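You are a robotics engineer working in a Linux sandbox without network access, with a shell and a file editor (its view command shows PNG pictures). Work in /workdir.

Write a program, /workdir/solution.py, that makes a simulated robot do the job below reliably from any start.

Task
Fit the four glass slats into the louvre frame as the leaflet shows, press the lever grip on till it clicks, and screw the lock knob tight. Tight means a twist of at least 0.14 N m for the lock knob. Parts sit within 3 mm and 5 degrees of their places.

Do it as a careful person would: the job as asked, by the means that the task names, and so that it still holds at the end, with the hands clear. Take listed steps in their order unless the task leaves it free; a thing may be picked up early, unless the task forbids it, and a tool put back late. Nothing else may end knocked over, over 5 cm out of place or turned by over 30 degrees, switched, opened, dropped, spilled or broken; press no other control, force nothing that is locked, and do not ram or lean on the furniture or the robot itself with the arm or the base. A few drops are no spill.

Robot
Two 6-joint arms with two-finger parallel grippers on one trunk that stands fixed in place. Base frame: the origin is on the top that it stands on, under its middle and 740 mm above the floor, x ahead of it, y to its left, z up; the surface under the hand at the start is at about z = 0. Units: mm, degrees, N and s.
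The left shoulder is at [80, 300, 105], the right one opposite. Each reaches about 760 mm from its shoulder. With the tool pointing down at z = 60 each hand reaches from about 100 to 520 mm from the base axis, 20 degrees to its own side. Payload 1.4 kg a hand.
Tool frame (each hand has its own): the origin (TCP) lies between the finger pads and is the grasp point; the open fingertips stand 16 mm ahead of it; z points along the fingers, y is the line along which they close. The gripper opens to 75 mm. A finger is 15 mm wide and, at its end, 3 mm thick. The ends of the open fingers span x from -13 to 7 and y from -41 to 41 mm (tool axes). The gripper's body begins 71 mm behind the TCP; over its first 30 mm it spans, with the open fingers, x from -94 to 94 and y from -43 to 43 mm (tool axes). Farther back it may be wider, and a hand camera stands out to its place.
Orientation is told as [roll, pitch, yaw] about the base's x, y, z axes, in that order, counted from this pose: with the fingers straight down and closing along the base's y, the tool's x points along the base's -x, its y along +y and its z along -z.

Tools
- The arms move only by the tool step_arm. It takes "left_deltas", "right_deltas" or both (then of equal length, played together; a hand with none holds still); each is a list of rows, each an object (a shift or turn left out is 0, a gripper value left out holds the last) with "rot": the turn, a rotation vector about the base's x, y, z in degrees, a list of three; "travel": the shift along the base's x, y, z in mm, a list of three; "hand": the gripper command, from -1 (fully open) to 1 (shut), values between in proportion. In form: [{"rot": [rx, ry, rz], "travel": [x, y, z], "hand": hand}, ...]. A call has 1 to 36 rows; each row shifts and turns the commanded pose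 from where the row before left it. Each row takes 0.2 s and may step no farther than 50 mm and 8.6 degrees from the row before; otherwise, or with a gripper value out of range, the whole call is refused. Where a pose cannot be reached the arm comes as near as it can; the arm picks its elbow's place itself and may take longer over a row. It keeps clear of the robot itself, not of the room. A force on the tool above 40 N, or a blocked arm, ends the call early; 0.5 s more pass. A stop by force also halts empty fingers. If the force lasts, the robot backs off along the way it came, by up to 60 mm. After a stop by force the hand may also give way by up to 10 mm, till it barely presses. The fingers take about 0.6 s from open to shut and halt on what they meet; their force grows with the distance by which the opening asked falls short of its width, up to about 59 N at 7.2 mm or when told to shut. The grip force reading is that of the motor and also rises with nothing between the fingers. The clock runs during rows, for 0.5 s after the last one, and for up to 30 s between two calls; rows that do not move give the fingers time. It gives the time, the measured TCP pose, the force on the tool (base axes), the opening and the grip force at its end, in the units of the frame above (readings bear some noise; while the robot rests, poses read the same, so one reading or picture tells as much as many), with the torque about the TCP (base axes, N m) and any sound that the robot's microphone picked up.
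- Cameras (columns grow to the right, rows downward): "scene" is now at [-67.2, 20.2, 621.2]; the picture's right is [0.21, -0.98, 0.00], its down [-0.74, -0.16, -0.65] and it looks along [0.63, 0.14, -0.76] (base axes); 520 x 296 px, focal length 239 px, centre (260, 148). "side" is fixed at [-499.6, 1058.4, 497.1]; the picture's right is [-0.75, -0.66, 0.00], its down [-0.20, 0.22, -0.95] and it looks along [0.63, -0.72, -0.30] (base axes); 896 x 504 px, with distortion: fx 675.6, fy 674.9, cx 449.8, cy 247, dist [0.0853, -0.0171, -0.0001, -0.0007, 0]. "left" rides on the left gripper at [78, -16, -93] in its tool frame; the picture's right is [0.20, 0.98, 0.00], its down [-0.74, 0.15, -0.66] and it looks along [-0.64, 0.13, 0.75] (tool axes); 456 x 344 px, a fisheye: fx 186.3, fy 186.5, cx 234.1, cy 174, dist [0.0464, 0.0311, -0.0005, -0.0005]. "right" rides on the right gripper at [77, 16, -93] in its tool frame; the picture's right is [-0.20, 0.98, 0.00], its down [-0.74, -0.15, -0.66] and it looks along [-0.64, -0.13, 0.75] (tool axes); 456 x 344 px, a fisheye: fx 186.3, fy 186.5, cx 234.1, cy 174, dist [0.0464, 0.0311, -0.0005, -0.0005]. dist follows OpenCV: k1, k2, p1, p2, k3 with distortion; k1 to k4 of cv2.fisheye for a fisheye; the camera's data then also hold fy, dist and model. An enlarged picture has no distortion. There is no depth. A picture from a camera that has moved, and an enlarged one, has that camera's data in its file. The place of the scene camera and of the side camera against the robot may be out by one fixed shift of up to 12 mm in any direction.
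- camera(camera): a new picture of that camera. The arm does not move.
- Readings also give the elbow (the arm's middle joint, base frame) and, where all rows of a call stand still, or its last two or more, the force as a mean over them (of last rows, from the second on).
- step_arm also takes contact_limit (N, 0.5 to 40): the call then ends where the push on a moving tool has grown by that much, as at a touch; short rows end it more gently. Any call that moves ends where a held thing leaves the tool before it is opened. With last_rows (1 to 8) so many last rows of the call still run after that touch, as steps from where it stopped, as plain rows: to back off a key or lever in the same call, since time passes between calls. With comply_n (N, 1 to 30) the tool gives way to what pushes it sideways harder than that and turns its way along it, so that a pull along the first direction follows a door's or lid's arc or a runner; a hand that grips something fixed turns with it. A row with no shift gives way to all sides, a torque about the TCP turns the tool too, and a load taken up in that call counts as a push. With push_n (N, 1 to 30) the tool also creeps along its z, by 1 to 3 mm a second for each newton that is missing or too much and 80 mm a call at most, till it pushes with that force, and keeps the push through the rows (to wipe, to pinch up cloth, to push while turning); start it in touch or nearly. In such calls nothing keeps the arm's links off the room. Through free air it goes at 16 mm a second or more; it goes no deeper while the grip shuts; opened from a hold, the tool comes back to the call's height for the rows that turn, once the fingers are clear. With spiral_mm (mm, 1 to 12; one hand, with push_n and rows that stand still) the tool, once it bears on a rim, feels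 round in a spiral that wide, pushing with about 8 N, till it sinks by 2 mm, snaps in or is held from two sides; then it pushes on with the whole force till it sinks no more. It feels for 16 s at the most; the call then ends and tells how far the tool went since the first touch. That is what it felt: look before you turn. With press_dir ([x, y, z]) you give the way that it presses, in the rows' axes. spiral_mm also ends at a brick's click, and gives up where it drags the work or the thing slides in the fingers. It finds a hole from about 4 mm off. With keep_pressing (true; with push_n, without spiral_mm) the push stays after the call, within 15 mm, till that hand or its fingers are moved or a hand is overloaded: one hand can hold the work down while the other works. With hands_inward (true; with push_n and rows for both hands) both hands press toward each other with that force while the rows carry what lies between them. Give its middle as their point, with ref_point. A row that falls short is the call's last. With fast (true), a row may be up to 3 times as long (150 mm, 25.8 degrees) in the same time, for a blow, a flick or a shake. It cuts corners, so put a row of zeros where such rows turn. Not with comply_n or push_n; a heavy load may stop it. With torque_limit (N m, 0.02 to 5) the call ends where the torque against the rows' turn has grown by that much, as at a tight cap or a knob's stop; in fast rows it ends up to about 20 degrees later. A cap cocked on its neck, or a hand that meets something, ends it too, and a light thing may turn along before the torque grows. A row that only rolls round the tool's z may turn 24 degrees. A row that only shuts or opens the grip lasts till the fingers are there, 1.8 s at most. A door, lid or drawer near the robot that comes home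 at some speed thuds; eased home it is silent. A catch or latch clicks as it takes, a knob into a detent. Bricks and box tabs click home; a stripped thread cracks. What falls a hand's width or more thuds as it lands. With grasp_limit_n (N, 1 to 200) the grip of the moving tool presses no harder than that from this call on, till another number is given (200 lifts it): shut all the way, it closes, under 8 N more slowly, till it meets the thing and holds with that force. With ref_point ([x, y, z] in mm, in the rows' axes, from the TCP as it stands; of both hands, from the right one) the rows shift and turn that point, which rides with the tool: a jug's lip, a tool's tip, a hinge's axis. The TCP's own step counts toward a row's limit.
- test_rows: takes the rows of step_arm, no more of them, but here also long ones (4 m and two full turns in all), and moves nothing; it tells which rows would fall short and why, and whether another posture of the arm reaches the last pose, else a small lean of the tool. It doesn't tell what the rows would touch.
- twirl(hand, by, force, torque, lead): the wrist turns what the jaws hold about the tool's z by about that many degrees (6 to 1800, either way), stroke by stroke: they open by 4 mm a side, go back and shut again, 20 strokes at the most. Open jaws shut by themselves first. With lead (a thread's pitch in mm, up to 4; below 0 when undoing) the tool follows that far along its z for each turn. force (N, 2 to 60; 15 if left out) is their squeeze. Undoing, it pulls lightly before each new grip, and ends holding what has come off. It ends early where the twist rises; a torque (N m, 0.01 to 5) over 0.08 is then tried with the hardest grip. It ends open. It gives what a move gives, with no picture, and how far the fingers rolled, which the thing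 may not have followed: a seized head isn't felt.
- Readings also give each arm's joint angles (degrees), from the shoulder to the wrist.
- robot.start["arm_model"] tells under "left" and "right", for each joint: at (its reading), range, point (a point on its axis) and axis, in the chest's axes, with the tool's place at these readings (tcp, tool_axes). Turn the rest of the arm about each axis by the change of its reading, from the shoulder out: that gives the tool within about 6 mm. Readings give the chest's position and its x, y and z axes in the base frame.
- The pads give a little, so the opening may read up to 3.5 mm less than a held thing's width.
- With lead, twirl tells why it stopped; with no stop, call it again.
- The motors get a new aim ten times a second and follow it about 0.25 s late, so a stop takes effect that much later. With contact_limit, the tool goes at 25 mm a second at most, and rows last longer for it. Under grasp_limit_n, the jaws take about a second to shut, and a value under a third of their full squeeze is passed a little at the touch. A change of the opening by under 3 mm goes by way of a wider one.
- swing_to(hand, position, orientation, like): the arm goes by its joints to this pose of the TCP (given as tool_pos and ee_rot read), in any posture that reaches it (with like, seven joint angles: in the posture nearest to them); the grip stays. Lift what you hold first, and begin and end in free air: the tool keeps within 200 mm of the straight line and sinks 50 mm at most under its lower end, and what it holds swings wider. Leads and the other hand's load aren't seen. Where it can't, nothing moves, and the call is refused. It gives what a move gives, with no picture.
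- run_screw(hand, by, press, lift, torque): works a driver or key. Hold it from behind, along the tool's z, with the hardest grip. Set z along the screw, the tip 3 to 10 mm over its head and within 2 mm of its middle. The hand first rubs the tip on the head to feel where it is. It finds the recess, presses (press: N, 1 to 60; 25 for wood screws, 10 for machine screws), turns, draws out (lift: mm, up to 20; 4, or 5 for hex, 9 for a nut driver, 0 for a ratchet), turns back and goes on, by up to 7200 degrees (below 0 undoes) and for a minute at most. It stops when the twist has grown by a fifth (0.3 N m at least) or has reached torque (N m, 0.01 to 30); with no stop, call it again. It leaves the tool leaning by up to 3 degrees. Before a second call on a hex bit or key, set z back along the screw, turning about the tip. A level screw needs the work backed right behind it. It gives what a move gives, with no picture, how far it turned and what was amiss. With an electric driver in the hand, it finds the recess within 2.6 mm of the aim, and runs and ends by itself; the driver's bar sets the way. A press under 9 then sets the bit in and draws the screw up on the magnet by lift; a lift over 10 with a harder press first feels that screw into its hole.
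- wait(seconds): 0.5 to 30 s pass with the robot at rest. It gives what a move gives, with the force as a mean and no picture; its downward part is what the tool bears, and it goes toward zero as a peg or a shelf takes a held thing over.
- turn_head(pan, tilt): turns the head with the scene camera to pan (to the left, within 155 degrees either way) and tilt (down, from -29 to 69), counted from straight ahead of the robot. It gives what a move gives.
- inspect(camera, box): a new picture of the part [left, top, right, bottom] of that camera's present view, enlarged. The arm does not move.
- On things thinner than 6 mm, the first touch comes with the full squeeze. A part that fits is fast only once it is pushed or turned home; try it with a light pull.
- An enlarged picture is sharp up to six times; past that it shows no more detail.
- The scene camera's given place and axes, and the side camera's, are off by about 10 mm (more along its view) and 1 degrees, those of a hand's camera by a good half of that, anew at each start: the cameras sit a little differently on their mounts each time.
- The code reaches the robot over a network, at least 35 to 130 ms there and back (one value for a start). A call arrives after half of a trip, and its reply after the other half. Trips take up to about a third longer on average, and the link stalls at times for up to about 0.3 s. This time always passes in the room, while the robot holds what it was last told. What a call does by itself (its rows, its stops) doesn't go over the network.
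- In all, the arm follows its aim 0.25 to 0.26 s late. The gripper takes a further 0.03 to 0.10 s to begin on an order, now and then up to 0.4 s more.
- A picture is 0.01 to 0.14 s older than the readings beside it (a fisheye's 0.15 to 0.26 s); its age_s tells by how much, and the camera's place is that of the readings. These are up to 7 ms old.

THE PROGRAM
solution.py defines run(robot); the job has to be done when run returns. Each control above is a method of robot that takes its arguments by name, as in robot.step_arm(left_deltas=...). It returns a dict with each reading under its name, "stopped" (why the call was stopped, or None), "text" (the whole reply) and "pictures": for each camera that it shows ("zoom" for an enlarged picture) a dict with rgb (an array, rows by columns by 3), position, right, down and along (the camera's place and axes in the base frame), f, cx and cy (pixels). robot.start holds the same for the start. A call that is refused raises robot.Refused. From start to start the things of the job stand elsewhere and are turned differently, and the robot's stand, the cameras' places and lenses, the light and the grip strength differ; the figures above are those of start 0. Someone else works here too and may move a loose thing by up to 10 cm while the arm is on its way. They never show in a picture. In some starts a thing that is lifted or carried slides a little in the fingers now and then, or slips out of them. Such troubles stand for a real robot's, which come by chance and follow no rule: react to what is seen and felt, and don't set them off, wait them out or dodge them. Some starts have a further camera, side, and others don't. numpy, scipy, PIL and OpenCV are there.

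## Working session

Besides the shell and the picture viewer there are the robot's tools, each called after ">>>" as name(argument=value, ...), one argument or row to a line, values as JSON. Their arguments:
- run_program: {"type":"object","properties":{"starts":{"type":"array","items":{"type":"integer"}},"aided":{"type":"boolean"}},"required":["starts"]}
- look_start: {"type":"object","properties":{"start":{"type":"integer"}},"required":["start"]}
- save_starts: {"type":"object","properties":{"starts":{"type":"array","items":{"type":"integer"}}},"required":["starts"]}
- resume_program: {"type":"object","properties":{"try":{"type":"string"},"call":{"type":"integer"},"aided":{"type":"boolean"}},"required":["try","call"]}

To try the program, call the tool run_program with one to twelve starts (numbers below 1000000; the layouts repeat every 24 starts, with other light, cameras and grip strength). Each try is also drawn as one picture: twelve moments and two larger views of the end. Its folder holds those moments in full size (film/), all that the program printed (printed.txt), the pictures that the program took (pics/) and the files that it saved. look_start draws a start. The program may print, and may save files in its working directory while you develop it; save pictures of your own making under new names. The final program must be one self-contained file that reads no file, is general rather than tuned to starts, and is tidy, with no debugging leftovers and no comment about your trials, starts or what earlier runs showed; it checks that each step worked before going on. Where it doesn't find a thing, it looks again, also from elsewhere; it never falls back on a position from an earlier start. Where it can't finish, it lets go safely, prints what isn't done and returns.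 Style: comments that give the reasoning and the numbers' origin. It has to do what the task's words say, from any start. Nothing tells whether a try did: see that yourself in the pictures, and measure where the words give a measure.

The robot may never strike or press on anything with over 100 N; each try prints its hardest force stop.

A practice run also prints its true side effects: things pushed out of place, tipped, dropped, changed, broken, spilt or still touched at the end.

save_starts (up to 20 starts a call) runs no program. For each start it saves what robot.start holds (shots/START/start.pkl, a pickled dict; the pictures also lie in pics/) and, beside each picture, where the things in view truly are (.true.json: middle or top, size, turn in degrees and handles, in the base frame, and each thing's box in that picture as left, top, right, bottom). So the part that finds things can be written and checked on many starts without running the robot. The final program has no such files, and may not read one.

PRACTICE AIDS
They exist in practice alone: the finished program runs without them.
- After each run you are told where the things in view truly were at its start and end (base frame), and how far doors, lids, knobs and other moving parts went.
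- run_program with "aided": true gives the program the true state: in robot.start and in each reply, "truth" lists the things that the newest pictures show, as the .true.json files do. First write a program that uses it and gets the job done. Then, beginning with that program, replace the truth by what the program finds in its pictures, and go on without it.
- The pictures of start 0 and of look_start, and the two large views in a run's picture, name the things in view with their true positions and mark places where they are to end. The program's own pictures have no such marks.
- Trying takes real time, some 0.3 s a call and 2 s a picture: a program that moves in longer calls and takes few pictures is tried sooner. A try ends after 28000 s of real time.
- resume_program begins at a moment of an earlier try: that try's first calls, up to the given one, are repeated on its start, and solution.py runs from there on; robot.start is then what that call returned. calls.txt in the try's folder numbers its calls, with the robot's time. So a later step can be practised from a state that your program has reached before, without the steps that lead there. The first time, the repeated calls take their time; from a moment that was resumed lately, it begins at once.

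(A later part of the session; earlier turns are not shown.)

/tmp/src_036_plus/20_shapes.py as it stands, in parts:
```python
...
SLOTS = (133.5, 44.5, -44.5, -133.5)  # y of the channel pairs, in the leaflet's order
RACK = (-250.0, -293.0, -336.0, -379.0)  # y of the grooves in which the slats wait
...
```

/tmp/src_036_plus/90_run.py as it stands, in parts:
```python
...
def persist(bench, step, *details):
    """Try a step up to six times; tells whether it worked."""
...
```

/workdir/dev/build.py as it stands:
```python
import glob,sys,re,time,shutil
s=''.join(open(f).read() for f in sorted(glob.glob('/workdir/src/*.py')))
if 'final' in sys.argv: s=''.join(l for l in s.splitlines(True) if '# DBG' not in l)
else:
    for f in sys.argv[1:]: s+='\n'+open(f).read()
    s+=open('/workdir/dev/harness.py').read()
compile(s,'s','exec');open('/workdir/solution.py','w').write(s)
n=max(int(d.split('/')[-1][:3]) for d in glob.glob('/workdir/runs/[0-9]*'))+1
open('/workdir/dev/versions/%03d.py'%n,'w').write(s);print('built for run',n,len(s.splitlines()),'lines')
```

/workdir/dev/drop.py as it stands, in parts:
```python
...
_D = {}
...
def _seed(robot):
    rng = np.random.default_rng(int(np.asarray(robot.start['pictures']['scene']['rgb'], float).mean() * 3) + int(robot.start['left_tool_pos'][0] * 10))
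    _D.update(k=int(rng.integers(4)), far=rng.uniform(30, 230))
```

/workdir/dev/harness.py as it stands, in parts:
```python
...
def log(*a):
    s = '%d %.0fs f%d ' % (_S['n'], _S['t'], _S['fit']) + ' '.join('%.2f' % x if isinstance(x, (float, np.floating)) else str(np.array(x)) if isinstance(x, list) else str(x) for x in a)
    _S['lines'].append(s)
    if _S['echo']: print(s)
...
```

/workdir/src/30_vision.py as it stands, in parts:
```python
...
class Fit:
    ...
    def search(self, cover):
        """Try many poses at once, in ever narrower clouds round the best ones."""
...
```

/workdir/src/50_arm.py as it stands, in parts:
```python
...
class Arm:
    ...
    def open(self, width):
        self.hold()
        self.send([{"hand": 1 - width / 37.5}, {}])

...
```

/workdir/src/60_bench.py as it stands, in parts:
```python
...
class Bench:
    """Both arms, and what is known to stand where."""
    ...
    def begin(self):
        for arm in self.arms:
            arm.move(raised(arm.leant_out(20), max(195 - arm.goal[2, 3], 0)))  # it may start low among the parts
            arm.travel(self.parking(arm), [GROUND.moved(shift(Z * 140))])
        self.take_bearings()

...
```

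>>> run_program(
  starts=[326,324,325,327,328,329,331,332,333,334,335,220],
)

```text
start 326: the program ran to its end; ended at 897 s after 357 calls; force stops 0; side effects: none; picture: runs/068_start326/film.png
truly, at the start (base frame, mm): glass slat middle [365.0, -160.0, 62.0], turned -90.0 degrees; glass slat middle [365.0, -203.0, 62.0], turned -90.0 degrees; glass slat middle [365.0, -246.0, 62.0], turned -90.0 degrees; glass slat middle [365.0, -289.0, 62.0], turned -90.0 degrees; lever grip middle [325.0, 325.0, 32.0], turned -33.0 degrees; lock knob middle [428.0, 444.0, 9.0], turned -34.0 degrees; louvre frame middle [365.0, 90.0, 68.0], turned -90.0 degrees; louvre work board middle [385.0, 40.0, 17.0], turned -90.0 degrees; louvre leaflet middle [676.0, 38.0, 133.0], turned -90.0 degrees; tambi press work board middle [425.0, 420.0, -235.0], turned 0.0 degrees
truly, at the end (base frame, mm): glass slat middle [364.0, 223.0, 72.0], turned -90.0 degrees; glass slat middle [364.0, 134.0, 72.0], turned -90.0 degrees; glass slat middle [364.0, 45.0, 72.0], turned -90.0 degrees; glass slat middle [367.0, -43.0, 72.0], turned -90.0 degrees; lever grip middle [264.0, 90.0, 120.0], turned -62.0 degrees; lock knob middle [252.0, 1.0, 94.0], turned 156.0 degrees
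The louvre is assembled.

start 324: the program ran to its end; ended at 940 s after 385 calls; force stops 0; side effects: none; picture: runs/068_start324/film.png
truly, at the start (base frame, mm): glass slat middle [365.0, -60.0, 62.0], turned -90.0 degrees; glass slat middle [365.0, -103.0, 62.0], turned -90.0 degrees; glass slat middle [365.0, -146.0, 62.0], turned -90.0 degrees; glass slat middle [365.0, -189.0, 62.0], turned -90.0 degrees; lever grip middle [228.0, 434.0, 32.0], turned -9.0 degrees; lock knob middle [352.0, 539.0, 9.0], turned -52.0 degrees; louvre frame middle [365.0, 190.0, 68.0], turned -90.0 degrees; louvre work board middle [385.0, 140.0, 17.0], turned -90.0 degrees
truly, at the end (base frame, mm): glass slat middle [365.0, 323.0, 72.0], turned -90.0 degrees; glass slat middle [364.0, 235.0, 72.0], turned -90.0 degrees; glass slat middle [364.0, 146.0, 72.0], turned -90.0 degrees; glass slat middle [367.0, 56.0, 72.0], turned -90.0 degrees; lever grip middle [264.0, 190.0, 120.0], turned -28.0 degrees; lock knob middle [252.0, 101.0, 94.0], turned -153.0 degrees; louvre frame middle [365.0, 190.0, 68.0], turned -90.0 degrees
The louvre is assembled.

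start 325: the program ran to its end; ended at 851 s after 337 calls; force stops 0; side effects: none; picture: runs/068_start325/film.png
truly, at the start (base frame, mm): glass slat middle [365.0, -110.0, 62.0], turned -90.0 degrees; glass slat middle [365.0, -153.0, 62.0], turned -90.0 degrees; glass slat middle [365.0, -196.0, 62.0], turned -90.0 degrees; glass slat middle [365.0, -239.0, 62.0], turned -90.0 degrees; lever grip middle [375.0, 431.0, 32.0], turned 16.0 degrees; lock knob middle [427.0, 468.0, 9.0], turned 74.0 degrees; louvre frame middle [365.0, 140.0, 68.0], turned -90.0 degrees; louvre work board middle [385.0, 90.0, 17.0], turned -90.0 degrees
truly, at the end (base frame, mm): glass slat middle [364.0, 274.0, 72.0], turned -90.0 degrees; glass slat middle [367.0, 184.0, 72.0], turned -90.0 degrees; glass slat middle [364.0, 95.0, 72.0], turned -90.0 degrees; glass slat middle [366.0, 6.0, 72.0], turned -90.0 degrees; lever grip middle [264.0, 140.0, 120.0], turned -44.0 degrees; lock knob middle [252.0, 51.0, 94.0], turned -76.0 degrees
The louvre is assembled.

start 327: the program ran to its end; ended at 906 s after 376 calls; force stops 0; side effects: none; picture: runs/068_start327/film.png
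truly, at the start (base frame, mm): glass slat middle [365.0, -60.0, 62.0], turned -90.0 degrees; glass slat middle [365.0, -103.0, 62.0], turned -90.0 degrees; glass slat middle [365.0, -146.0, 62.0], turned -90.0 degrees; glass slat middle [365.0, -189.0, 62.0], turned -90.0 degrees; lever grip middle [333.0, 445.0, 32.0], turned -125.0 degrees; lock knob middle [399.0, 548.0, 9.0], turned 23.0 degrees; louvre frame middle [365.0, 190.0, 68.0], turned -90.0 degrees; louvre work board middle [385.0, 140.0, 17.0], turned -90.0 degrees
truly, at the end (base frame, mm): glass slat middle [365.0, 323.0, 72.0], turned -90.0 degrees; glass slat middle [364.0, 234.0, 72.0], turned -90.0 degrees; glass slat middle [364.0, 145.0, 72.0], turned -90.0 degrees; glass slat middle [365.0, 56.0, 72.0], turned -90.0 degrees; lever grip middle [264.0, 190.0, 120.0], turned -145.0 degrees; lock knob middle [252.0, 101.0, 94.0], turned -177.0 degrees; louvre frame middle [365.0, 190.0, 68.0], turned -90.0 degrees
The louvre is assembled.

start 328: the program ran to its end; ended at 869 s after 358 calls; force stops 0; side effects: none; picture: runs/068_start328/film.png
truly, at the start (base frame, mm): glass slat middle [365.0, -60.0, 62.0], turned -90.0 degrees; glass slat middle [365.0, -103.0, 62.0], turned -90.0 degrees; glass slat middle [365.0, -146.0, 62.0], turned -90.0 degrees; glass slat middle [365.0, -189.0, 62.0], turned -90.0 degrees; lever grip middle [311.0, 522.0, 10.0], turned 2.0 degrees; lock knob middle [418.0, 544.0, 9.0], turned -7.0 degrees; louvre frame middle [365.0, 190.0, 68.0], turned -90.0 degrees; tambi press work board middle [425.0, 520.0, -235.0], turned 0.0 degrees; louvre work board middle [385.0, 140.0, 17.0], turned -90.0 degrees
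truly, at the end (base frame, mm): glass slat middle [366.0, 323.0, 72.0], turned -90.0 degrees; glass slat middle [364.0, 235.0, 72.0], turned -90.0 degrees; glass slat middle [364.0, 146.0, 72.0], turned -90.0 degrees; glass slat middle [365.0, 56.0, 72.0], turned -90.0 degrees; lever grip middle [264.0, 190.0, 120.0], turned -93.0 degrees; lock knob middle [252.0, 101.0, 94.0], turned 163.0 degrees; louvre frame middle [365.0, 190.0, 68.0], turned -90.0 degrees
The louvre is assembled.

start 329: the program ran to its end; ended at 857 s after 347 calls; force stops 0; side effects: none; picture: runs/068_start329/film.png
truly, at the start (base frame, mm): glass slat middle [315.0, -110.0, 62.0], turned -90.0 degrees; glass slat middle [315.0, -153.0, 62.0], turned -90.0 degrees; glass slat middle [315.0, -196.0, 62.0], turned -90.0 degrees; glass slat middle [315.0, -239.0, 62.0], turned -90.0 degrees; lever grip middle [295.0, 413.0, 32.0], turned 117.0 degrees; lock knob middle [419.0, 444.0, 21.0], turned -139.0 degrees; louvre frame middle [315.0, 140.0, 68.0], turned -90.0 degrees; louvre work board middle [335.0, 90.0, 17.0], turned -90.0 degrees; louvre leaflet middle [627.0, 62.0, 133.0], turned -92.0 degrees
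truly, at the end (base frame, mm): glass slat middle [314.0, 273.0, 72.0], turned -90.0 degrees; glass slat middle [314.0, 184.0, 72.0], turned -90.0 degrees; glass slat middle [315.0, 95.0, 72.0], turned -90.0 degrees; glass slat middle [317.0, 6.0, 72.0], turned -90.0 degrees; lever grip middle [214.0, 140.0, 120.0], turned 58.0 degrees; lock knob middle [202.0, 51.0, 94.0], turned 142.0 degrees; louvre frame middle [315.0, 140.0, 68.0], turned -90.0 degrees
The louvre is assembled.

start 331: the program ran to its end; ended at 997 s after 409 calls; force stops 0; side effects: none; picture: runs/068_start331/film.png
truly, at the start (base frame, mm): glass slat middle [365.0, -110.0, 62.0], turned -90.0 degrees; glass slat middle [365.0, -153.0, 62.0], turned -90.0 degrees; glass slat middle [365.0, -196.0, 62.0], turned -90.0 degrees; glass slat middle [365.0, -239.0, 62.0], turned -90.0 degrees; lever grip middle [268.0, 362.0, 32.0], turned 103.0 degrees; lock knob middle [243.0, 439.0, 21.0], turned -162.0 degrees; louvre frame middle [365.0, 140.0, 68.0], turned -90.0 degrees; louvre work board middle [385.0, 90.0, 17.0], turned -90.0 degrees; louvre leaflet middle [673.0, 89.0, 133.0], turned -89.0 degrees
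truly, at the end (base frame, mm): glass slat middle [365.0, 273.0, 72.0], turned -90.0 degrees; glass slat middle [365.0, 185.0, 72.0], turned -90.0 degrees; glass slat middle [364.0, 95.0, 72.0], turned -90.0 degrees; glass slat middle [367.0, 6.0, 72.0], turned -90.0 degrees; lever grip middle [264.0, 140.0, 120.0], turned -17.0 degrees; lock knob middle [252.0, 51.0, 94.0], turned 97.0 degrees
The louvre is assembled.

start 332: the program ran to its end; ended at 862 s after 357 calls; force stops 0; side effects: none; picture: runs/068_start332/film.png
truly, at the start (base frame, mm): glass slat middle [365.0, -60.0, 62.0], turned -90.0 degrees; glass slat middle [365.0, -103.0, 62.0], turned -90.0 degrees; glass slat middle [365.0, -146.0, 62.0], turned -90.0 degrees; glass slat middle [365.0, -189.0, 62.0], turned -90.0 degrees; lever grip middle [308.0, 446.0, 32.0], turned 10.0 degrees; lock knob middle [433.0, 520.0, 9.0], turned 179.0 degrees; louvre frame middle [365.0, 190.0, 68.0], turned -90.0 degrees; tambi press work board middle [425.0, 520.0, -235.0], turned 0.0 degrees; louvre work board middle [385.0, 140.0, 17.0], turned -90.0 degrees
truly, at the end (base frame, mm): glass slat middle [365.0, 323.0, 72.0], turned -90.0 degrees; glass slat middle [364.0, 235.0, 72.0], turned -90.0 degrees; glass slat middle [364.0, 145.0, 72.0], turned -90.0 degrees; glass slat middle [367.0, 57.0, 72.0], turned -90.0 degrees; lever grip middle [264.0, 190.0, 120.0], turned -10.0 degrees; lock knob middle [252.0, 101.0, 94.0], turned 29.0 degrees; louvre frame middle [365.0, 190.0, 68.0], turned -90.0 degrees
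The louvre is assembled.

start 333: the program ran to its end; ended at 968 s after 389 calls; force stops 0; side effects: none; picture: runs/068_start333/film.png
truly, at the start (base frame, mm): glass slat middle [365.0, -60.0, 62.0], turned -90.0 degrees; glass slat middle [365.0, -103.0, 62.0], turned -90.0 degrees; glass slat middle [365.0, -146.0, 62.0], turned -90.0 degrees; glass slat middle [365.0, -189.0, 62.0], turned -90.0 degrees; lever grip middle [259.0, 412.0, 32.0], turned -108.0 degrees; lock knob middle [388.0, 523.0, 9.0], turned -123.0 degrees; louvre frame middle [365.0, 190.0, 68.0], turned -90.0 degrees; louvre work board middle [385.0, 140.0, 17.0], turned -90.0 degrees
truly, at the end (base frame, mm): glass slat middle [365.0, 323.0, 72.0], turned -90.0 degrees; glass slat middle [364.0, 235.0, 72.0], turned -90.0 degrees; glass slat middle [364.0, 146.0, 72.0], turned -90.0 degrees; glass slat middle [367.0, 56.0, 72.0], turned -90.0 degrees; lever grip middle [264.0, 190.0, 120.0], turned 142.0 degrees; lock knob middle [252.0, 101.0, 94.0], turned 96.0 degrees; louvre frame middle [365.0, 190.0, 68.0], turned -90.0 degrees
The louvre is assembled.

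start 334: the program ran to its end; ended at 886 s after 353 calls; force stops 0; side effects: none; picture: runs/068_start334/film.png
truly, at the start (base frame, mm): glass slat middle [365.0, -10.0, 62.0], turned -90.0 degrees; glass slat middle [365.0, -53.0, 62.0], turned -90.0 degrees; glass slat middle [365.0, -96.0, 62.0], turned -90.0 degrees; glass slat middle [365.0, -139.0, 62.0], turned -90.0 degrees; lever grip middle [253.0, 529.0, 32.0], turned -167.0 degrees; lock knob middle [379.0, 580.0, 9.0], turned -156.0 degrees; louvre frame middle [365.0, 240.0, 68.0], turned -90.0 degrees; louvre work board middle [385.0, 190.0, 17.0], turned -90.0 degrees; louvre leaflet middle [670.0, 167.0, 133.0], turned -90.0 degrees; stove work board middle [425.0, -190.0, -239.0], turned 0.0 degrees; canoe work board middle [425.0, 190.0, -189.0], turned 0.0 degrees; pot support middle [180.0, -140.0, -231.0], turned 0.0 degrees
truly, at the end (base frame, mm): glass slat middle [366.0, 373.0, 72.0], turned -90.0 degrees; glass slat middle [364.0, 284.0, 72.0], turned -90.0 degrees; glass slat middle [365.0, 195.0, 72.0], turned -90.0 degrees; glass slat middle [367.0, 106.0, 72.0], turned -90.0 degrees; lever grip middle [264.0, 240.0, 120.0], turned 132.0 degrees; lock knob middle [252.0, 151.0, 94.0], turned 34.0 degrees; louvre frame middle [365.0, 240.0, 68.0], turned -90.0 degrees; louvre work board middle [385.0, 190.0, 17.0], turned -90.0 degrees
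The louvre is assembled.

start 335: the program ran to its end; ended at 893 s after 361 calls; force stops 0; side effects: none; picture: runs/068_start335/film.png
truly, at the start (base frame, mm): glass slat middle [365.0, -60.0, 62.0], turned -90.0 degrees; glass slat middle [365.0, -103.0, 62.0], turned -90.0 degrees; glass slat middle [365.0, -146.0, 62.0], turned -90.0 degrees; glass slat middle [365.0, -189.0, 62.0], turned -90.0 degrees; lever grip middle [380.0, 512.0, 20.0], turned -112.0 degrees; lock knob middle [363.0, 426.0, 21.0], turned -152.0 degrees; louvre frame middle [365.0, 190.0, 68.0], turned -90.0 degrees; louvre work board middle [385.0, 140.0, 17.0], turned -90.0 degrees; louvre leaflet middle [679.0, 160.0, 133.0], turned -89.0 degrees
truly, at the end (base frame, mm): glass slat middle [365.0, 323.0, 72.0], turned -90.0 degrees; glass slat middle [364.0, 235.0, 72.0], turned -90.0 degrees; glass slat middle [366.0, 146.0, 72.0], turned -90.0 degrees; glass slat middle [365.0, 56.0, 72.0], turned -90.0 degrees; lever grip middle [264.0, 190.0, 120.0], turned -173.0 degrees; lock knob middle [252.0, 101.0, 94.0], turned 28.0 degrees; louvre frame middle [365.0, 190.0, 68.0], turned -90.0 degrees
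The louvre is assembled.

start 220: the program ran to its end; ended at 942 s after 399 calls; force stops 0; side effects: none; picture: runs/068_start220/film.png
truly, at the start (base frame, mm): glass slat middle [315.0, 40.0, 62.0], turned -90.0 degrees; glass slat middle [315.0, -3.0, 62.0], turned -90.0 degrees; glass slat middle [315.0, -46.0, 62.0], turned -90.0 degrees; glass slat middle [315.0, -89.0, 62.0], turned -90.0 degrees; lever grip middle [195.0, 564.0, 32.0], turned 35.0 degrees; lock knob middle [338.0, 521.0, 21.0], turned -21.0 degrees; louvre frame middle [315.0, 290.0, 68.0], turned -90.0 degrees; louvre work board middle [335.0, 240.0, 17.0], turned -90.0 degrees; louvre leaflet middle [625.0, 259.0, 133.0], turned -89.0 degrees; canoe work board middle [375.0, 240.0, -189.0], turned 0.0 degrees; stove work board middle [375.0, -140.0, -239.0], turned 0.0 degrees
truly, at the end (base frame, mm): glass slat middle [314.0, 423.0, 72.0], turned -90.0 degrees; glass slat middle [316.0, 334.0, 72.0], turned -90.0 degrees; glass slat middle [315.0, 246.0, 72.0], turned -90.0 degrees; glass slat middle [315.0, 157.0, 72.0], turned -90.0 degrees; lever grip middle [214.0, 290.0, 120.0], turned -14.0 degrees; lock knob middle [202.0, 201.0, 94.0], turned -143.0 degrees; louvre frame middle [315.0, 290.0, 68.0], turned -90.0 degrees; louvre work board middle [335.0, 240.0, 17.0], turned -90.0 degrees
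Trouble: the left arm stopped in row 12 (left hand): the held thing left the tool; the commanded pose is now the measured one
The louvre is assembled.
```

```bash
cd /workdir && ls runs | tail -26 | cut -c1-3 | uniq -c; ls dev/versions | tail -3; grep -n "DBG" src/*.py | sed 's/  *# DBG//' | cut -c1-210
```

```text
      2 065
     12 066
     12 068
065.py
066.py
067.py
src/50_arm.py:137:            log("mount", self.side, step_between(self.mount, mount), support)
src/50_arm.py:158:            log("look", self.side, step_between(expected, seen), fit.support, fit.count, np.sqrt(np.diag(fit.doubt)))
src/50_arm.py:241:        log("creep", goal[:3, 3], self.tool[:3, 3] - goal[:3, 3], self.q - self.wanted, self.force)
src/50_arm.py:266:        log("bear", force, torque, self.tool[:3, 3], self.q[5], self.force, self.moment)
src/60_bench.py:71:                log("frame", guess[:3, 3], fit.support)
src/70_slats.py:41:            log("plan", arm.side, grasp[0, 3], angle(grasp[:3, 2], -Z), arm.joints_for(np.array(places) @ grasp)[:, 2], arm.spare(np.array(places) @ grasp), 50 - grasp[2, 3])
src/70_slats.py:68:        log("slat", step_between(guess, T), fit.support, fit.count, share_of_glass(view, T, others), T[:3, 3], true_of("glass slat", T[:3, 3]))
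src/70_slats.py:105:    log("width", arm.width, arm.reply[arm.side + "_grip_force"])
src/70_slats.py:163:            log("off", *off)
src/75_fallen.py:50:        log("fallen", y, votes, T[:3, 3], fit.T[:3, 3], fit.T[:3, 1], fit.support, fit.count, true_of("glass slat", fit.T[:3, 3]))
src/75_fallen.py:125:    log("scoop", arm.side, scoop.tilt, scoop.shallower, scoop.grasp[:3, 3], angle(scoop.grasp[:3, 2], -Z))
src/80_finding.py:91:        log("rest", part.name, guess[:3, 3], guess[:3, 2], "->", fits[-1].T[:3, 3], fits[-1].T[:3, 2], fits[-1].support, fits[-1].count)
src/80_finding.py:109:            log("seen", part.name, T[:3, 3], angle(T[:3, 2], Z), true_of(part.name))
src/82_fetching.py:110:        log("near", part.name, fit.T[:3, 3], step_between(guess, fit.T), fit.support, fit.count, np.sqrt(np.diag(fit.doubt)), true_of(part.name))
src/82_fetching.py:138:        log("plan", part.name, arm.side, angle(-grasp[:3, 2], Z), arm.joints_for(planned @ grasp)[0], None if rest is None else (rest[:3, 3], angle(rest[:3, 2], Z)))
src/82_fetching.py:172:        log("width", arm.width, arm.reply[arm.side + "_grip_force"])
src/82_fetching.py:198:        log("off", off[:2], step_between(above, arm.tool @ arm.held))
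src/84_fastening.py:22:        log("mouth", mouth)
src/84_fastening.py:103:        log("stroke", end, offset, arm.force, arm.moment, arm.width, arm.q[5] - arm.wanted[5])
src/84_fastening.py:126:    log("strokes", first, last, yaw)
src/90_run.py:27:        log("TROUBLE", step.__name__, repr(trouble))
```

```bash
cd /workdir && sed -n 28,80p dev/drop.py; for f in dev/exp1[0-5].py; do echo "== $f"; head -12 $f | cut -c1-160; done; cat dev/tight.py
```

```text
    return [(np.array(x['centre']) - F, x['tilt'], x['yaw']) for x in _S['all'] if x['name'] == 'glass slat']
def _seed(robot):
    rng = np.random.default_rng(int(np.asarray(robot.start['pictures']['scene']['rgb'], float).mean() * 3) + int(robot.start['left_tool_pos'][0] * 10))
    _D.update(k=int(rng.integers(4)), far=rng.uniform(30, 230))
== dev/exp10.py
def run(robot):
    b=Bench(robot);b.begin()
    for slot in SLOTS:
        fit_slat(b,slot)
    fit_grip(b);fit_knob(b);a=b.busy
    a.picture();log('M0',true_of(KNOB.name))
    for M in (.15,.3,.3,.45,.6,.8,1,1.3,1.6,2):
        a.bear(torque=-Z*M);a.picture();log('M',M,true_of(KNOB.name))
    let_go(a,KNOB);b.park()
== dev/exp11.py
def run(robot):
    b=Bench(robot);b.begin();a=b.arms[1];b.ready(a);a.open(75)
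    a.travel(tool_pose([-140,-293,110],50),b.obstacles());a.settle(a.goal,3);b.look(a)
    a.close_up([-100,-293,28],30);a.close_up([-100,-250,28],30)
    a.travel(a.chain.at*0+[-40,-10,100,70,90,0],b.obstacles());q=a.wanted
    for k in range(3):
        a.play([q]*10,tremble=True);log('before',a.q-q)
        try: a.send([{'rot':[0,0,6]}]*8,torque_limit=.02,contact_limit=.5)
        except Trouble as e: log(e)
        log(robot.test_rows(right_deltas=[{}])['text'])
        if k:
            r=a.reply;t=r['time']
== dev/exp12.py
def run(robot):
    _seed(robot)
    bench = Bench(robot); bench.begin()
    for slot in SLOTS:
        if not attempt(bench, fit_slat, slot): break
    arm = bench.busy; last = arm.tool[:3, 3]
    release(arm, 75, 45)
    views = []
    for swing, shoulder, bend, tilt, roll in ((0, -10, 75, 90, 0), (-18, -5, 72, 112, 0), (18, -5, 72, 68, 0), (0, 12, 80, 90, 0)):
        arm.travel(np.array([arm.facing([0, last[1], 0]) + swing, shoulder, 82 - shoulder, bend, tilt, roll]), bench.obstacles())
        views.append(bench.look(arm).__dict__)
    bench.park(); robot.camera(camera='scene')
== dev/exp13.py
def run(robot):
    _seed(robot)
    bench = Bench(robot); bench.begin()
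    for slot in SLOTS:
        if not persist(bench, fit_slat, slot): print('FAILED'); break
        if _D.get('dropped') and len(bench.racked) + len(bench.fitted) == 4: print('recovered'); break
    persist(bench, stand_back)
== dev/exp14.py
def run(robot):
    _D.update(k=9, dropped=True)
    robot.start = dict(robot.start, pictures={c: robot.camera(camera=c)['pictures'][c] for c in ('left', 'right', 'scene')})
    bench = Bench(robot)
    F = np.array(_S['truth']['louvre frame']['centre']) * [1, 1, 0]; bench.racked = {}
    for y in SLOTS[:3]: bench.note_slat(y)
    for a in bench.arms: a.stand_at(shift(-F)); a.take_over()
    for a in bench.arms: a.travel(bench.parking(a), bench.obstacles())
    bench.take_bearings()
    for _ in range(3):
        if attempt(bench, fit_slat, SLOTS[3]): print('recovered'); break
        attempt(bench, recover)
== dev/exp15.py
# practice only: the knob alone, with the wrist's planning range cut as if its pitch offset were -10 degrees
def run(robot):
    bench = Bench(robot); bench.begin()
    arm = bench.arms[0]; bench.ready(arm)
    e = arm.errors[7:10].sum(); REACH_MARGIN[3] += round(10 + e)
    print('pitch %.1f' % e, REACH_MARGIN)
    print(persist(bench, fit_knob))
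    persist(bench, stand_back)
import glob,re,sys
for d in sorted(sum((glob.glob('/workdir/runs/%s_*'%r) for r in sys.argv[1:]),[])):
    L=open(d+'/log.txt').read().split('\n');out=[];last=None
    for l in L:
        nums=[float(x) for x in re.findall(r'-?\d+\.?\d*',l.split(' ',3)[-1])] if l else []
        if ' stroke ' in l: last=(nums[-3],nums[-2],nums[-1],nums[3])
        if 'bear (0, 0, 0) [' in l:
            if last: out.append('S(m%.2f w%.1f lag%.1f h%.1f)'%last);last=None
            out.append('%.0f:%.2f'%(nums[-7],nums[-1]))
    print(d[-12:],' '.join(out))
```

```bash
cd /workdir && cat > dev/margins.py <<'E'
import glob,re,sys,numpy as np,collections
for f in sorted(glob.glob('/workdir/runs/%s_*/log.txt'%sys.argv[1])):
    B=collections.defaultdict(dict);mount=[];frame=[];fin=[];snap=0
    for l in open(f):
        c=l.split(' ')[0]
        if m:=re.search(r' slat \[.*?\] (\S+) (\d+) (\S+) ',l): k,v='slat',tuple(map(float,m.groups()))
        elif m:=re.search(r' look (\w+) \[.*?\] (\S+) (\d+)',l): k,v='look'+m[1][0],(float(m[2]),int(m[3]))
        elif m:=re.search(r' near \w+ (\w+) \[.*?\] \[.*?\] (\S+) (\d+)',l): k,v='near'+m[1],(float(m[2]),int(m[3]))
        elif m:=re.search(r' rest \w+ (\w+) .*\] (\S+) (\d+)$',l): k,v='rest'+m[1],(float(m[2]),int(m[3]))
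        else:
            if ' mount ' in l: mount.append(min(map(float,l.rsplit('[',1)[1].strip(' ]\n').split())))
            if ' frame [' in l: frame.append(float(l.split()[-1]))
            if 'bear (0, 0, 0) [' in l: fin.append(float(re.findall(r'-?\d+\.?\d*',l)[-1]))
            snap+='snap' in l
            continue
        B[k][c]=max(B[k].get(c,v),v)
    s=f.split('/')[3][4:]+f' mount{mount} frame{frame} twist{max(fin,default=0)} snap{snap}'
    for k in ('lookl','lookr'): s+=f' {k} miss {sum(v[0]<.65 for v in B[k].values())}/{len(B[k])}'
    s+=' share %.2f'%min(v[2] for v in B['slat'].values())
    for k in ('slat','neargrip','nearknob','restgrip','restknob'): s+=f' {k} '+','.join('%.2f@%s'%(v[0],c) for c,v in sorted(B[k].items(),key=lambda x:x[1])[:2])
    print(s)
E
python3 dev/margins.py 068; echo; python3 dev/margins.py 065
```

```text
start220 mount[0.88] frame[0.82] twist0.58 snap1 lookl miss 0/52 lookr miss 0/0 share 0.98 slat 0.82@79,0.86@53 neargrip 0.98@144,0.98@150 nearknob 0.95@257,0.95@385 restgrip 1.00@126,1.00@132 restknob 0.97@204,0.98@183
start324 mount[0.85, 0.81] frame[0.91] twist0.68 snap1 lookl miss 0/39 lookr miss 0/12 share 0.94 slat 0.89@44,0.90@80 neargrip 0.96@190,1.00@185 nearknob 0.97@245,0.97@229 restgrip 0.38@168,0.84@169 restknob 0.98@173,0.98@221
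start325 mount[0.76, 0.85] frame[0.85] twist0.49 snap1 lookl miss 2/33 lookr miss 0/13 share 0.96 slat 0.77@73,0.80@63 neargrip 0.98@164,1.00@159 nearknob 0.96@255,0.96@273 restgrip 0.99@153,1.00@147 restknob 0.99@148,1.00@191
start326 mount[0.84, 0.9] frame[0.83] twist0.64 snap1 lookl miss 0/29 lookr miss 2/23 share 0.89 slat 0.84@24,0.84@33 neargrip 0.95@174,0.97@196 nearknob 0.93@341,0.97@208 restgrip 0.86@162,0.95@168 restknob 0.98@202,0.98@163
start327 mount[0.87, 0.83] frame[0.61, 0.89] twist0.55 snap1 lookl miss 0/37 lookr miss 1/13 share 0.93 slat 0.86@56,0.88@148 neargrip 1.00@185,1.00@190 nearknob 0.96@374,0.96@356 restgrip 0.96@171,1.00@177 restknob 0.97@216,0.99@172
start328 mount[0.84, 0.84] frame[0.82] twist0.59 snap1 lookl miss 0/40 lookr miss 0/8 share 0.93 slat 0.88@59,0.92@26 neargrip 0.87@159,0.94@155 nearknob 0.94@342,0.96@298 restgrip 0.82@165,0.85@149 restknob 1.00@144,1.00@208
start329 mount[0.73, 0.86] frame[0.86] twist0.46 snap1 lookl miss 3/33 lookr miss 0/13 share 0.97 slat 0.87@124,0.92@104 neargrip 0.99@186,1.00@159 nearknob 0.92@335,0.96@219 restgrip 0.98@146,1.00@152 restknob 0.98@193,1.00@147
start331 mount[0.85, 0.82] frame[0.86] twist0.56 snap1 lookl miss 0/43 lookr miss 2/17 share 0.91 slat 0.88@33,0.93@161 neargrip 0.90@194,1.00@223 nearknob 0.94@255,0.96@396 restgrip 0.71@200,0.77@178 restknob 0.98@179,0.98@248
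start332 mount[0.79, 0.81] frame[0.87] twist0.6 snap1 lookl miss 2/40 lookr miss 0/9 share 0.96 slat 0.90@137,0.90@84 neargrip 1.00@169,1.00@174 nearknob 0.97@355,0.98@204 restgrip 0.94@157,0.99@163 restknob 0.98@158,1.00@198
start333 mount[0.88, 0.84] frame[0.84] twist0.62 snap1 lookl miss 1/44 lookr miss 1/9 share 0.84 slat 0.86@96,0.87@61 neargrip 0.96@175,1.00@192 nearknob 0.93@365,0.96@255 restgrip 0.77@158,0.87@181 restknob 0.98@223,1.00@159
start334 mount[0.83, 0.82] frame[0.84] twist0.56 snap1 lookl miss 0/44 lookr miss 0/3 share 0.99 slat 0.90@139,0.92@57 neargrip 0.95@164,0.95@195 nearknob 0.93@339,0.96@351 restgrip 0.26@144,0.99@152 restknob 0.99@146,0.99@201
start335 mount[0.89, 0.81] frame[0.86] twist0.6 snap1 lookl miss 1/41 lookr miss 0/9 share 0.97 slat 0.85@105,0.86@26 neargrip 0.96@182,0.96@186 nearknob 0.96@346,0.97@221 restgrip 0.90@171,0.97@165 restknob 0.99@166,1.00@208

start276 mount[0.87, 0.8] frame[0.87] twist0.72 snap1 lookl miss 1/39 lookr miss 0/8 share 0.97 slat 0.91@125,0.94@87 neargrip 0.92@170,1.00@161 nearknob 0.97@203,0.98@198 restgrip 0.84@149,1.00@155 restknob 0.99@191,0.99@150
start277 mount[0.86, 0.78] frame[0.89] twist0.61 snap1 lookl miss 0/35 lookr miss 1/15 share 1.00 slat 0.91@127,0.95@42 neargrip 0.91@184,0.91@189 nearknob 0.93@228,0.93@232 restgrip 1.00@165,1.00@172 restknob 1.00@216,1.00@166
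start278 mount[0.86, 0.84] frame[0.9] twist0.69 snap1 lookl miss 0/29 lookr miss 4/22 share 1.00 slat 0.89@27,0.94@149 neargrip 1.00@167,1.00@171 nearknob 0.96@335,0.98@204 restgrip 0.84@155,0.92@161 restknob 0.99@197,0.99@156
start279 mount[0.88, 0.82] frame[0.84] twist0.53 snap1 lookl miss 1/39 lookr miss 0/11 share 0.99 slat 0.86@58,0.92@38 neargrip 1.00@180,1.00@185 nearknob 0.96@348,0.97@239 restgrip 0.95@166,0.99@172 restknob 1.00@167,1.00@211
start280 mount[0.83, 0.84] frame[0.89] twist0.55 snap1 lookl miss 0/46 lookr miss 0/8 share 1.00 slat 0.95@71,0.95@30 neargrip 0.99@161,1.00@179 nearknob 0.96@246,0.98@256 restgrip 0.44@167,0.88@151 restknob 0.98@217,0.99@212
start281 mount[0.85, 0.86] frame[0.83] twist0.44 snap1 lookl miss 0/33 lookr miss 0/15 share 1.00 slat 0.89@53,0.94@30 neargrip 0.99@194,1.00@173 nearknob 0.96@344,0.97@228 restgrip 0.94@155,1.00@161 restknob 0.98@202,1.00@156
start283 mount[0.87, 0.86] frame[0.84] twist0.6 snap1 lookl miss 0/39 lookr miss 0/14 share 0.99 slat 0.88@53,0.91@103 neargrip 0.93@188,0.95@165 nearknob 0.96@377,0.97@234 restgrip 0.73@171,0.77@149 restknob 0.98@150,0.98@223
start284 mount[0.79, 0.85] frame[0.88] twist0.59 snap1 lookl miss 4/41 lookr miss 2/9 share 0.99 slat 0.93@21,0.94@84 neargrip 1.00@165,1.00@170 nearknob 0.95@337,0.97@207 restgrip 0.94@152,1.00@158 restknob 0.99@153,1.00@200
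start285 mount[0.89, 0.8] frame[0.89] twist0.7 snap1 lookl miss 0/50 lookr miss 0/9 share 1.00 slat 0.89@55,0.90@87 neargrip 0.88@206,0.98@228 nearknob 0.98@264,0.98@270 restgrip 0.76@190,0.80@212 restknob 0.99@253,0.99@191
start286 mount[0.82] frame[0.81] twist0.69 snap1 lookl miss 0/43 lookr miss 0/0 share 0.99 slat 0.73@26,0.90@114 neargrip 0.96@166,0.98@147 nearknob 0.93@317,0.93@325 restgrip 1.00@135,1.00@141 restknob 0.99@179,0.99@136
start293 mount[0.87, 0.77] frame[0.84] twist0.52 snap1 lookl miss 0/28 lookr miss 6/22 share 0.99 slat 0.91@98,0.93@137 neargrip 0.99@196,1.00@170 nearknob 0.93@335,0.97@213 restgrip 0.71@158,0.84@164 restknob 0.98@202,1.00@159
start299 mount[0.88, 0.81] frame[0.83] twist0.46 snap1 lookl miss 0/27 lookr miss 2/20 share 1.00 slat 0.92@21,0.92@117 neargrip 0.99@190,1.00@165 nearknob 0.97@337,0.98@218 restgrip 0.84@149,0.86@159 restknob 0.97@154,0.99@196
```

```bash
cd /workdir && cat > dev/exp18.py <<'E'
# practice only: one slat is overlooked in its groove, and one is dropped
_see0 = see_standing_slat
def see_standing_slat(bench, arm, place, name):
    T = _see0(bench, arm, place, name)
    if name == RACK[_D['k']] and _D.get('missed', 0) < 2:
        _D['missed'] = _D.get('missed', 0) + 1
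        return None
    return T
def run(robot):
    _seed(robot); print('slat', _D['k'] + 1, 'dropped after %.0f mm' % _D['far'])
    bench = Bench(robot); bench.begin()
    for slot in SLOTS:
        if not persist(bench, fit_slat, slot): print('FAILED'); break
        if _D.get('dropped') and len(bench.racked) + len(bench.fitted) == 4: print('recovered'); break
    persist(bench, stand_back)
E
python3 dev/build.py dev/drop.py dev/exp18.py
```

```text
built for run 69 2125 lines
```

>>> run_program(
  starts=[326,336,337,340,341,342,347,208],
)

```text
start 326: the program ran to its end; ended at 574 s after 228 calls; force stops 0; side effects: none; picture: runs/069_start326/film.png
truly, at the start (base frame, mm): glass slat middle [365.0, -160.0, 62.0], turned -90.0 degrees; glass slat middle [365.0, -203.0, 62.0], turned -90.0 degrees; glass slat middle [365.0, -246.0, 62.0], turned -90.0 degrees; glass slat middle [365.0, -289.0, 62.0], turned -90.0 degrees; lever grip middle [325.0, 325.0, 32.0], turned -33.0 degrees; lock knob middle [428.0, 444.0, 9.0], turned -34.0 degrees; louvre frame middle [365.0, 90.0, 68.0], turned -90.0 degrees; louvre work board middle [385.0, 40.0, 17.0], turned -90.0 degrees; louvre leaflet middle [676.0, 38.0, 133.0], turned -90.0 degrees; tambi press work board middle [425.0, 420.0, -235.0], turned 0.0 degrees
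truly, at the end (base frame, mm): glass slat middle [363.0, 224.0, 72.0], turned -90.0 degrees; glass slat middle [366.0, 135.0, 72.0], turned -90.0 degrees; glass slat middle [364.0, 45.0, 72.0], turned -90.0 degrees; glass slat middle [365.0, -44.0, 72.0], turned -90.0 degrees; lever grip middle [325.0, 325.0, 32.0], turned -33.0 degrees; lock knob middle [428.0, 444.0, 9.0], turned -34.0 degrees
slat 4 dropped after 111 mm
Trouble: the slat is not seen in its groove
Trouble: dropped on purpose
recovered

start 336: the program ran to its end; ended at 306 s after 129 calls; force stops 0; side effects: none; picture: runs/069_start336/film.png
truly, at the start (base frame, mm): glass slat middle [365.0, -60.0, 62.0], turned -90.0 degrees; glass slat middle [365.0, -103.0, 62.0], turned -90.0 degrees; glass slat middle [365.0, -146.0, 62.0], turned -90.0 degrees; glass slat middle [365.0, -189.0, 62.0], turned -90.0 degrees; lever grip middle [250.0, 520.0, 10.0], turned 179.0 degrees; lock knob middle [318.0, 512.0, 13.0], turned -46.0 degrees; louvre frame middle [365.0, 190.0, 68.0], turned -90.0 degrees; louvre work board middle [385.0, 140.0, 17.0], turned -90.0 degrees; louvre leaflet middle [679.0, 128.0, 133.0], turned -92.0 degrees
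truly, at the end (base frame, mm): glass slat middle [363.0, 323.0, 72.0], turned -90.0 degrees; glass slat middle [365.0, -103.0, 62.0], turned -90.0 degrees; glass slat middle [365.0, -146.0, 62.0], turned -90.0 degrees; glass slat middle [365.0, -189.0, 62.0], turned -90.0 degrees; lever grip middle [250.0, 520.0, 10.0], turned 179.0 degrees; lock knob middle [318.0, 512.0, 13.0], turned -46.0 degrees; louvre frame middle [365.0, 190.0, 68.0], turned -90.0 degrees
slat 1 dropped after 50 mm
Trouble: the slat is not seen in its groove
Trouble: dropped on purpose
recovered

start 337: the program ran to its end; ended at 656 s after 265 calls; force stops 0; side effects: none; picture: runs/069_start337/film.png
truly, at the start (base frame, mm): glass slat middle [365.0, -60.0, 62.0], turned -90.0 degrees; glass slat middle [365.0, -103.0, 62.0], turned -90.0 degrees; glass slat middle [365.0, -146.0, 62.0], turned -90.0 degrees; glass slat middle [365.0, -189.0, 62.0], turned -90.0 degrees; lever grip middle [381.0, 444.0, 32.0], turned -115.0 degrees; lock knob middle [437.0, 516.0, 13.0], turned -179.0 degrees; louvre frame middle [365.0, 190.0, 68.0], turned -90.0 degrees; tambi press work board middle [425.0, 520.0, -235.0], turned 0.0 degrees; louvre work board middle [385.0, 140.0, 17.0], turned -90.0 degrees
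truly, at the end (base frame, mm): glass slat middle [364.0, 324.0, 72.0], turned -90.0 degrees; glass slat middle [364.0, 147.0, 72.0], turned -90.0 degrees; glass slat middle [363.0, 235.0, 72.0], turned -90.0 degrees; glass slat middle [365.0, -189.0, 62.0], turned -90.0 degrees; lever grip middle [381.0, 444.0, 32.0], turned -115.0 degrees; lock knob middle [437.0, 516.0, 13.0], turned -179.0 degrees; louvre frame middle [365.0, 191.0, 68.0], turned -90.0 degrees
slat 2 dropped after 88 mm
Trouble: the slat is not seen in its groove
Trouble: dropped on purpose
recovered

start 340: the program ran to its end; ended at 503 s after 211 calls; force stops 0; side effects: none; picture: runs/069_start340/film.png
truly, at the start (base frame, mm): glass slat middle [315.0, 40.0, 62.0], turned -90.0 degrees; glass slat middle [315.0, -3.0, 62.0], turned -90.0 degrees; glass slat middle [315.0, -46.0, 62.0], turned -90.0 degrees; glass slat middle [315.0, -89.0, 62.0], turned -90.0 degrees; lever grip middle [195.0, 564.0, 32.0], turned 35.0 degrees; lock knob middle [338.0, 521.0, 21.0], turned -21.0 degrees; louvre frame middle [315.0, 290.0, 68.0], turned -90.0 degrees; louvre work board middle [335.0, 240.0, 17.0], turned -90.0 degrees; louvre leaflet middle [625.0, 259.0, 133.0], turned -89.0 degrees; canoe work board middle [375.0, 240.0, -189.0], turned 0.0 degrees; stove work board middle [375.0, -140.0, -239.0], turned 0.0 degrees
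truly, at the end (base frame, mm): glass slat middle [315.0, 423.0, 72.0], turned -90.0 degrees; glass slat middle [314.0, 334.0, 72.0], turned -90.0 degrees; glass slat middle [314.0, 246.0, 72.0], turned -90.0 degrees; glass slat middle [316.0, 157.0, 72.0], turned -90.0 degrees; lever grip middle [195.0, 564.0, 32.0], turned 35.0 degrees; lock knob middle [338.0, 521.0, 21.0], turned -21.0 degrees; louvre frame middle [315.0, 290.0, 68.0], turned -90.0 degrees; louvre work board middle [335.0, 240.0, 17.0], turned -90.0 degrees
slat 4 dropped after 140 mm
Trouble: the slat is not seen in its groove
Trouble: dropped on purpose
recovered

start 341: the program ran to its end; ended at 441 s after 183 calls; force stops 0; side effects: none; picture: runs/069_start341/film.png
truly, at the start (base frame, mm): glass slat middle [365.0, -160.0, 62.0], turned -90.0 degrees; glass slat middle [365.0, -203.0, 62.0], turned -90.0 degrees; glass slat middle [365.0, -246.0, 62.0], turned -90.0 degrees; glass slat middle [365.0, -291.0, 62.0], turned -90.0 degrees; lever grip middle [338.0, 415.0, 20.0], turned 159.0 degrees; lock knob middle [277.0, 427.0, 9.0], turned 122.0 degrees; louvre work board middle [385.0, 40.0, 17.0], turned -90.0 degrees; louvre frame middle [365.0, 90.0, 68.0], turned -90.0 degrees; louvre leaflet middle [675.0, 64.0, 133.0], turned -91.0 degrees
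truly, at the end (base frame, mm): glass slat middle [364.0, 224.0, 72.0], turned -90.0 degrees; glass slat middle [364.0, 135.0, 72.0], turned -90.0 degrees; glass slat middle [365.0, -246.0, 62.0], turned -90.0 degrees; glass slat middle [365.0, -289.0, 62.0], turned -90.0 degrees; lever grip middle [338.0, 415.0, 20.0], turned 159.0 degrees; lock knob middle [277.0, 427.0, 9.0], turned 122.0 degrees
slat 2 dropped after 79 mm
Trouble: the slat is not seen in its groove
Trouble: dropped on purpose
recovered

start 342: the program ran to its end; ended at 1140 s after 442 calls; force stops 0; side effects: none; picture: runs/069_start342/film.png
truly, at the start (base frame, mm): glass slat middle [315.0, -110.0, 62.0], turned -90.0 degrees; glass slat middle [315.0, -153.0, 62.0], turned -90.0 degrees; glass slat middle [315.0, -196.0, 62.0], turned -90.0 degrees; glass slat middle [315.0, -239.0, 62.0], turned -90.0 degrees; lever grip middle [225.0, 477.0, 20.0], turned -4.0 degrees; lock knob middle [363.0, 493.0, 9.0], turned -56.0 degrees; louvre frame middle [315.0, 140.0, 68.0], turned -90.0 degrees; louvre leaflet middle [635.0, 117.0, 133.0], turned -90.0 degrees; louvre work board middle [335.0, 90.0, 17.0], turned -90.0 degrees; stove work board middle [375.0, -290.0, -239.0], turned 0.0 degrees; press stand middle [375.0, 460.0, -215.0], turned 0.0 degrees; tambi press work board middle [375.0, 470.0, -235.0], turned 0.0 degrees; press spindle middle [525.0, 540.0, -211.0], turned 0.0 degrees; canoe work board middle [375.0, 90.0, -189.0], turned 0.0 degrees; press barrel middle [225.0, 500.0, -200.0], turned 0.0 degrees
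truly, at the end (base frame, mm): glass slat middle [336.0, -5.0, 95.0], turned -91.0 degrees; glass slat middle [313.0, 274.0, 72.0], turned -90.0 degrees; glass slat middle [315.0, -196.0, 62.0], turned -90.0 degrees; glass slat middle [315.0, -239.0, 62.0], turned -90.0 degrees; lever grip middle [225.0, 477.0, 20.0], turned -4.0 degrees; lock knob middle [363.0, 493.0, 9.0], turned -56.0 degrees; press barrel middle [225.0, 500.0, -200.0], turned 0.0 degrees; louvre frame middle [315.0, 140.0, 68.0], turned -90.0 degrees
slat 1 dropped after 194 mm
Trouble: the slat is not seen in its groove
Trouble: dropped on purpose
Trouble: no arm reaches both the slat and its channels
Trouble: no arm reaches both the slat and its channels
Trouble: no arm reaches both the slat and its channels
Trouble: no arm reaches both the slat and its channels
Trouble: no arm reaches both the slat and its channels
Trouble: no arm reaches both the slat and its channels
FAILED

start 347: the program ran to its end; ended at 506 s after 217 calls; force stops 0; side effects: none; picture: runs/069_start347/film.png
truly, at the start (base frame, mm): glass slat middle [315.0, -160.0, 62.0], turned -90.0 degrees; glass slat middle [315.0, -203.0, 62.0], turned -90.0 degrees; glass slat middle [314.0, -246.0, 62.0], turned -90.0 degrees; glass slat middle [315.0, -288.0, 62.0], turned -90.0 degrees; lever grip middle [405.0, 418.0, 20.0], turned -179.0 degrees; lock knob middle [195.0, 355.0, 21.0], turned -49.0 degrees; louvre frame middle [315.0, 90.0, 68.0], turned -90.0 degrees; louvre work board middle [335.0, 40.0, 17.0], turned -90.0 degrees; louvre leaflet middle [615.0, 40.0, 133.0], turned -90.0 degrees; stove work board middle [375.0, -340.0, -239.0], turned 0.0 degrees; stove post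 middle [690.0, -345.0, -186.0], turned 0.0 degrees
truly, at the end (base frame, mm): glass slat middle [357.0, -32.0, 75.0], turned 165.0 degrees; glass slat middle [315.0, -203.0, 62.0], turned -90.0 degrees; glass slat middle [314.0, -246.0, 62.0], turned -90.0 degrees; glass slat middle [315.0, -289.0, 62.0], turned -90.0 degrees; lever grip middle [405.0, 418.0, 20.0], turned -179.0 degrees; lock knob middle [195.0, 355.0, 21.0], turned -49.0 degrees
slat 1 dropped after 172 mm
Trouble: the slat is not seen in its groove
Trouble: dropped on purpose
Trouble: no arm reaches both the slat and its channels
Trouble: no arm reaches both the slat and its channels
Trouble: no arm reaches both the slat and its channels
Trouble: no arm reaches both the slat and its channels
FAILED

start 208: the program ran to its end; ended at 479 s after 201 calls; force stops 0; side effects: none; picture: runs/069_start208/film.png
truly, at the start (base frame, mm): glass slat middle [365.0, -60.0, 62.0], turned -90.0 degrees; glass slat middle [365.0, -103.0, 62.0], turned -90.0 degrees; glass slat middle [365.0, -146.0, 62.0], turned -90.0 degrees; glass slat middle [365.0, -189.0, 62.0], turned -90.0 degrees; lever grip middle [311.0, 522.0, 10.0], turned 2.0 degrees; lock knob middle [418.0, 544.0, 9.0], turned -7.0 degrees; louvre frame middle [365.0, 190.0, 68.0], turned -90.0 degrees; tambi press work board middle [425.0, 520.0, -235.0], turned 0.0 degrees; louvre work board middle [385.0, 140.0, 17.0], turned -90.0 degrees
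truly, at the end (base frame, mm): glass slat middle [366.0, 323.0, 72.0], turned -90.0 degrees; glass slat middle [364.0, 234.0, 72.0], turned -90.0 degrees; glass slat middle [363.0, 146.0, 72.0], turned -90.0 degrees; glass slat middle [365.0, -189.0, 62.0], turned -90.0 degrees; lever grip middle [311.0, 522.0, 10.0], turned 2.0 degrees; lock knob middle [418.0, 544.0, 9.0], turned -7.0 degrees; louvre frame middle [365.0, 190.0, 68.0], turned -90.0 degrees
slat 3 dropped after 118 mm
Trouble: the slat is not seen in its groove
Trouble: dropped on purpose
recovered
```

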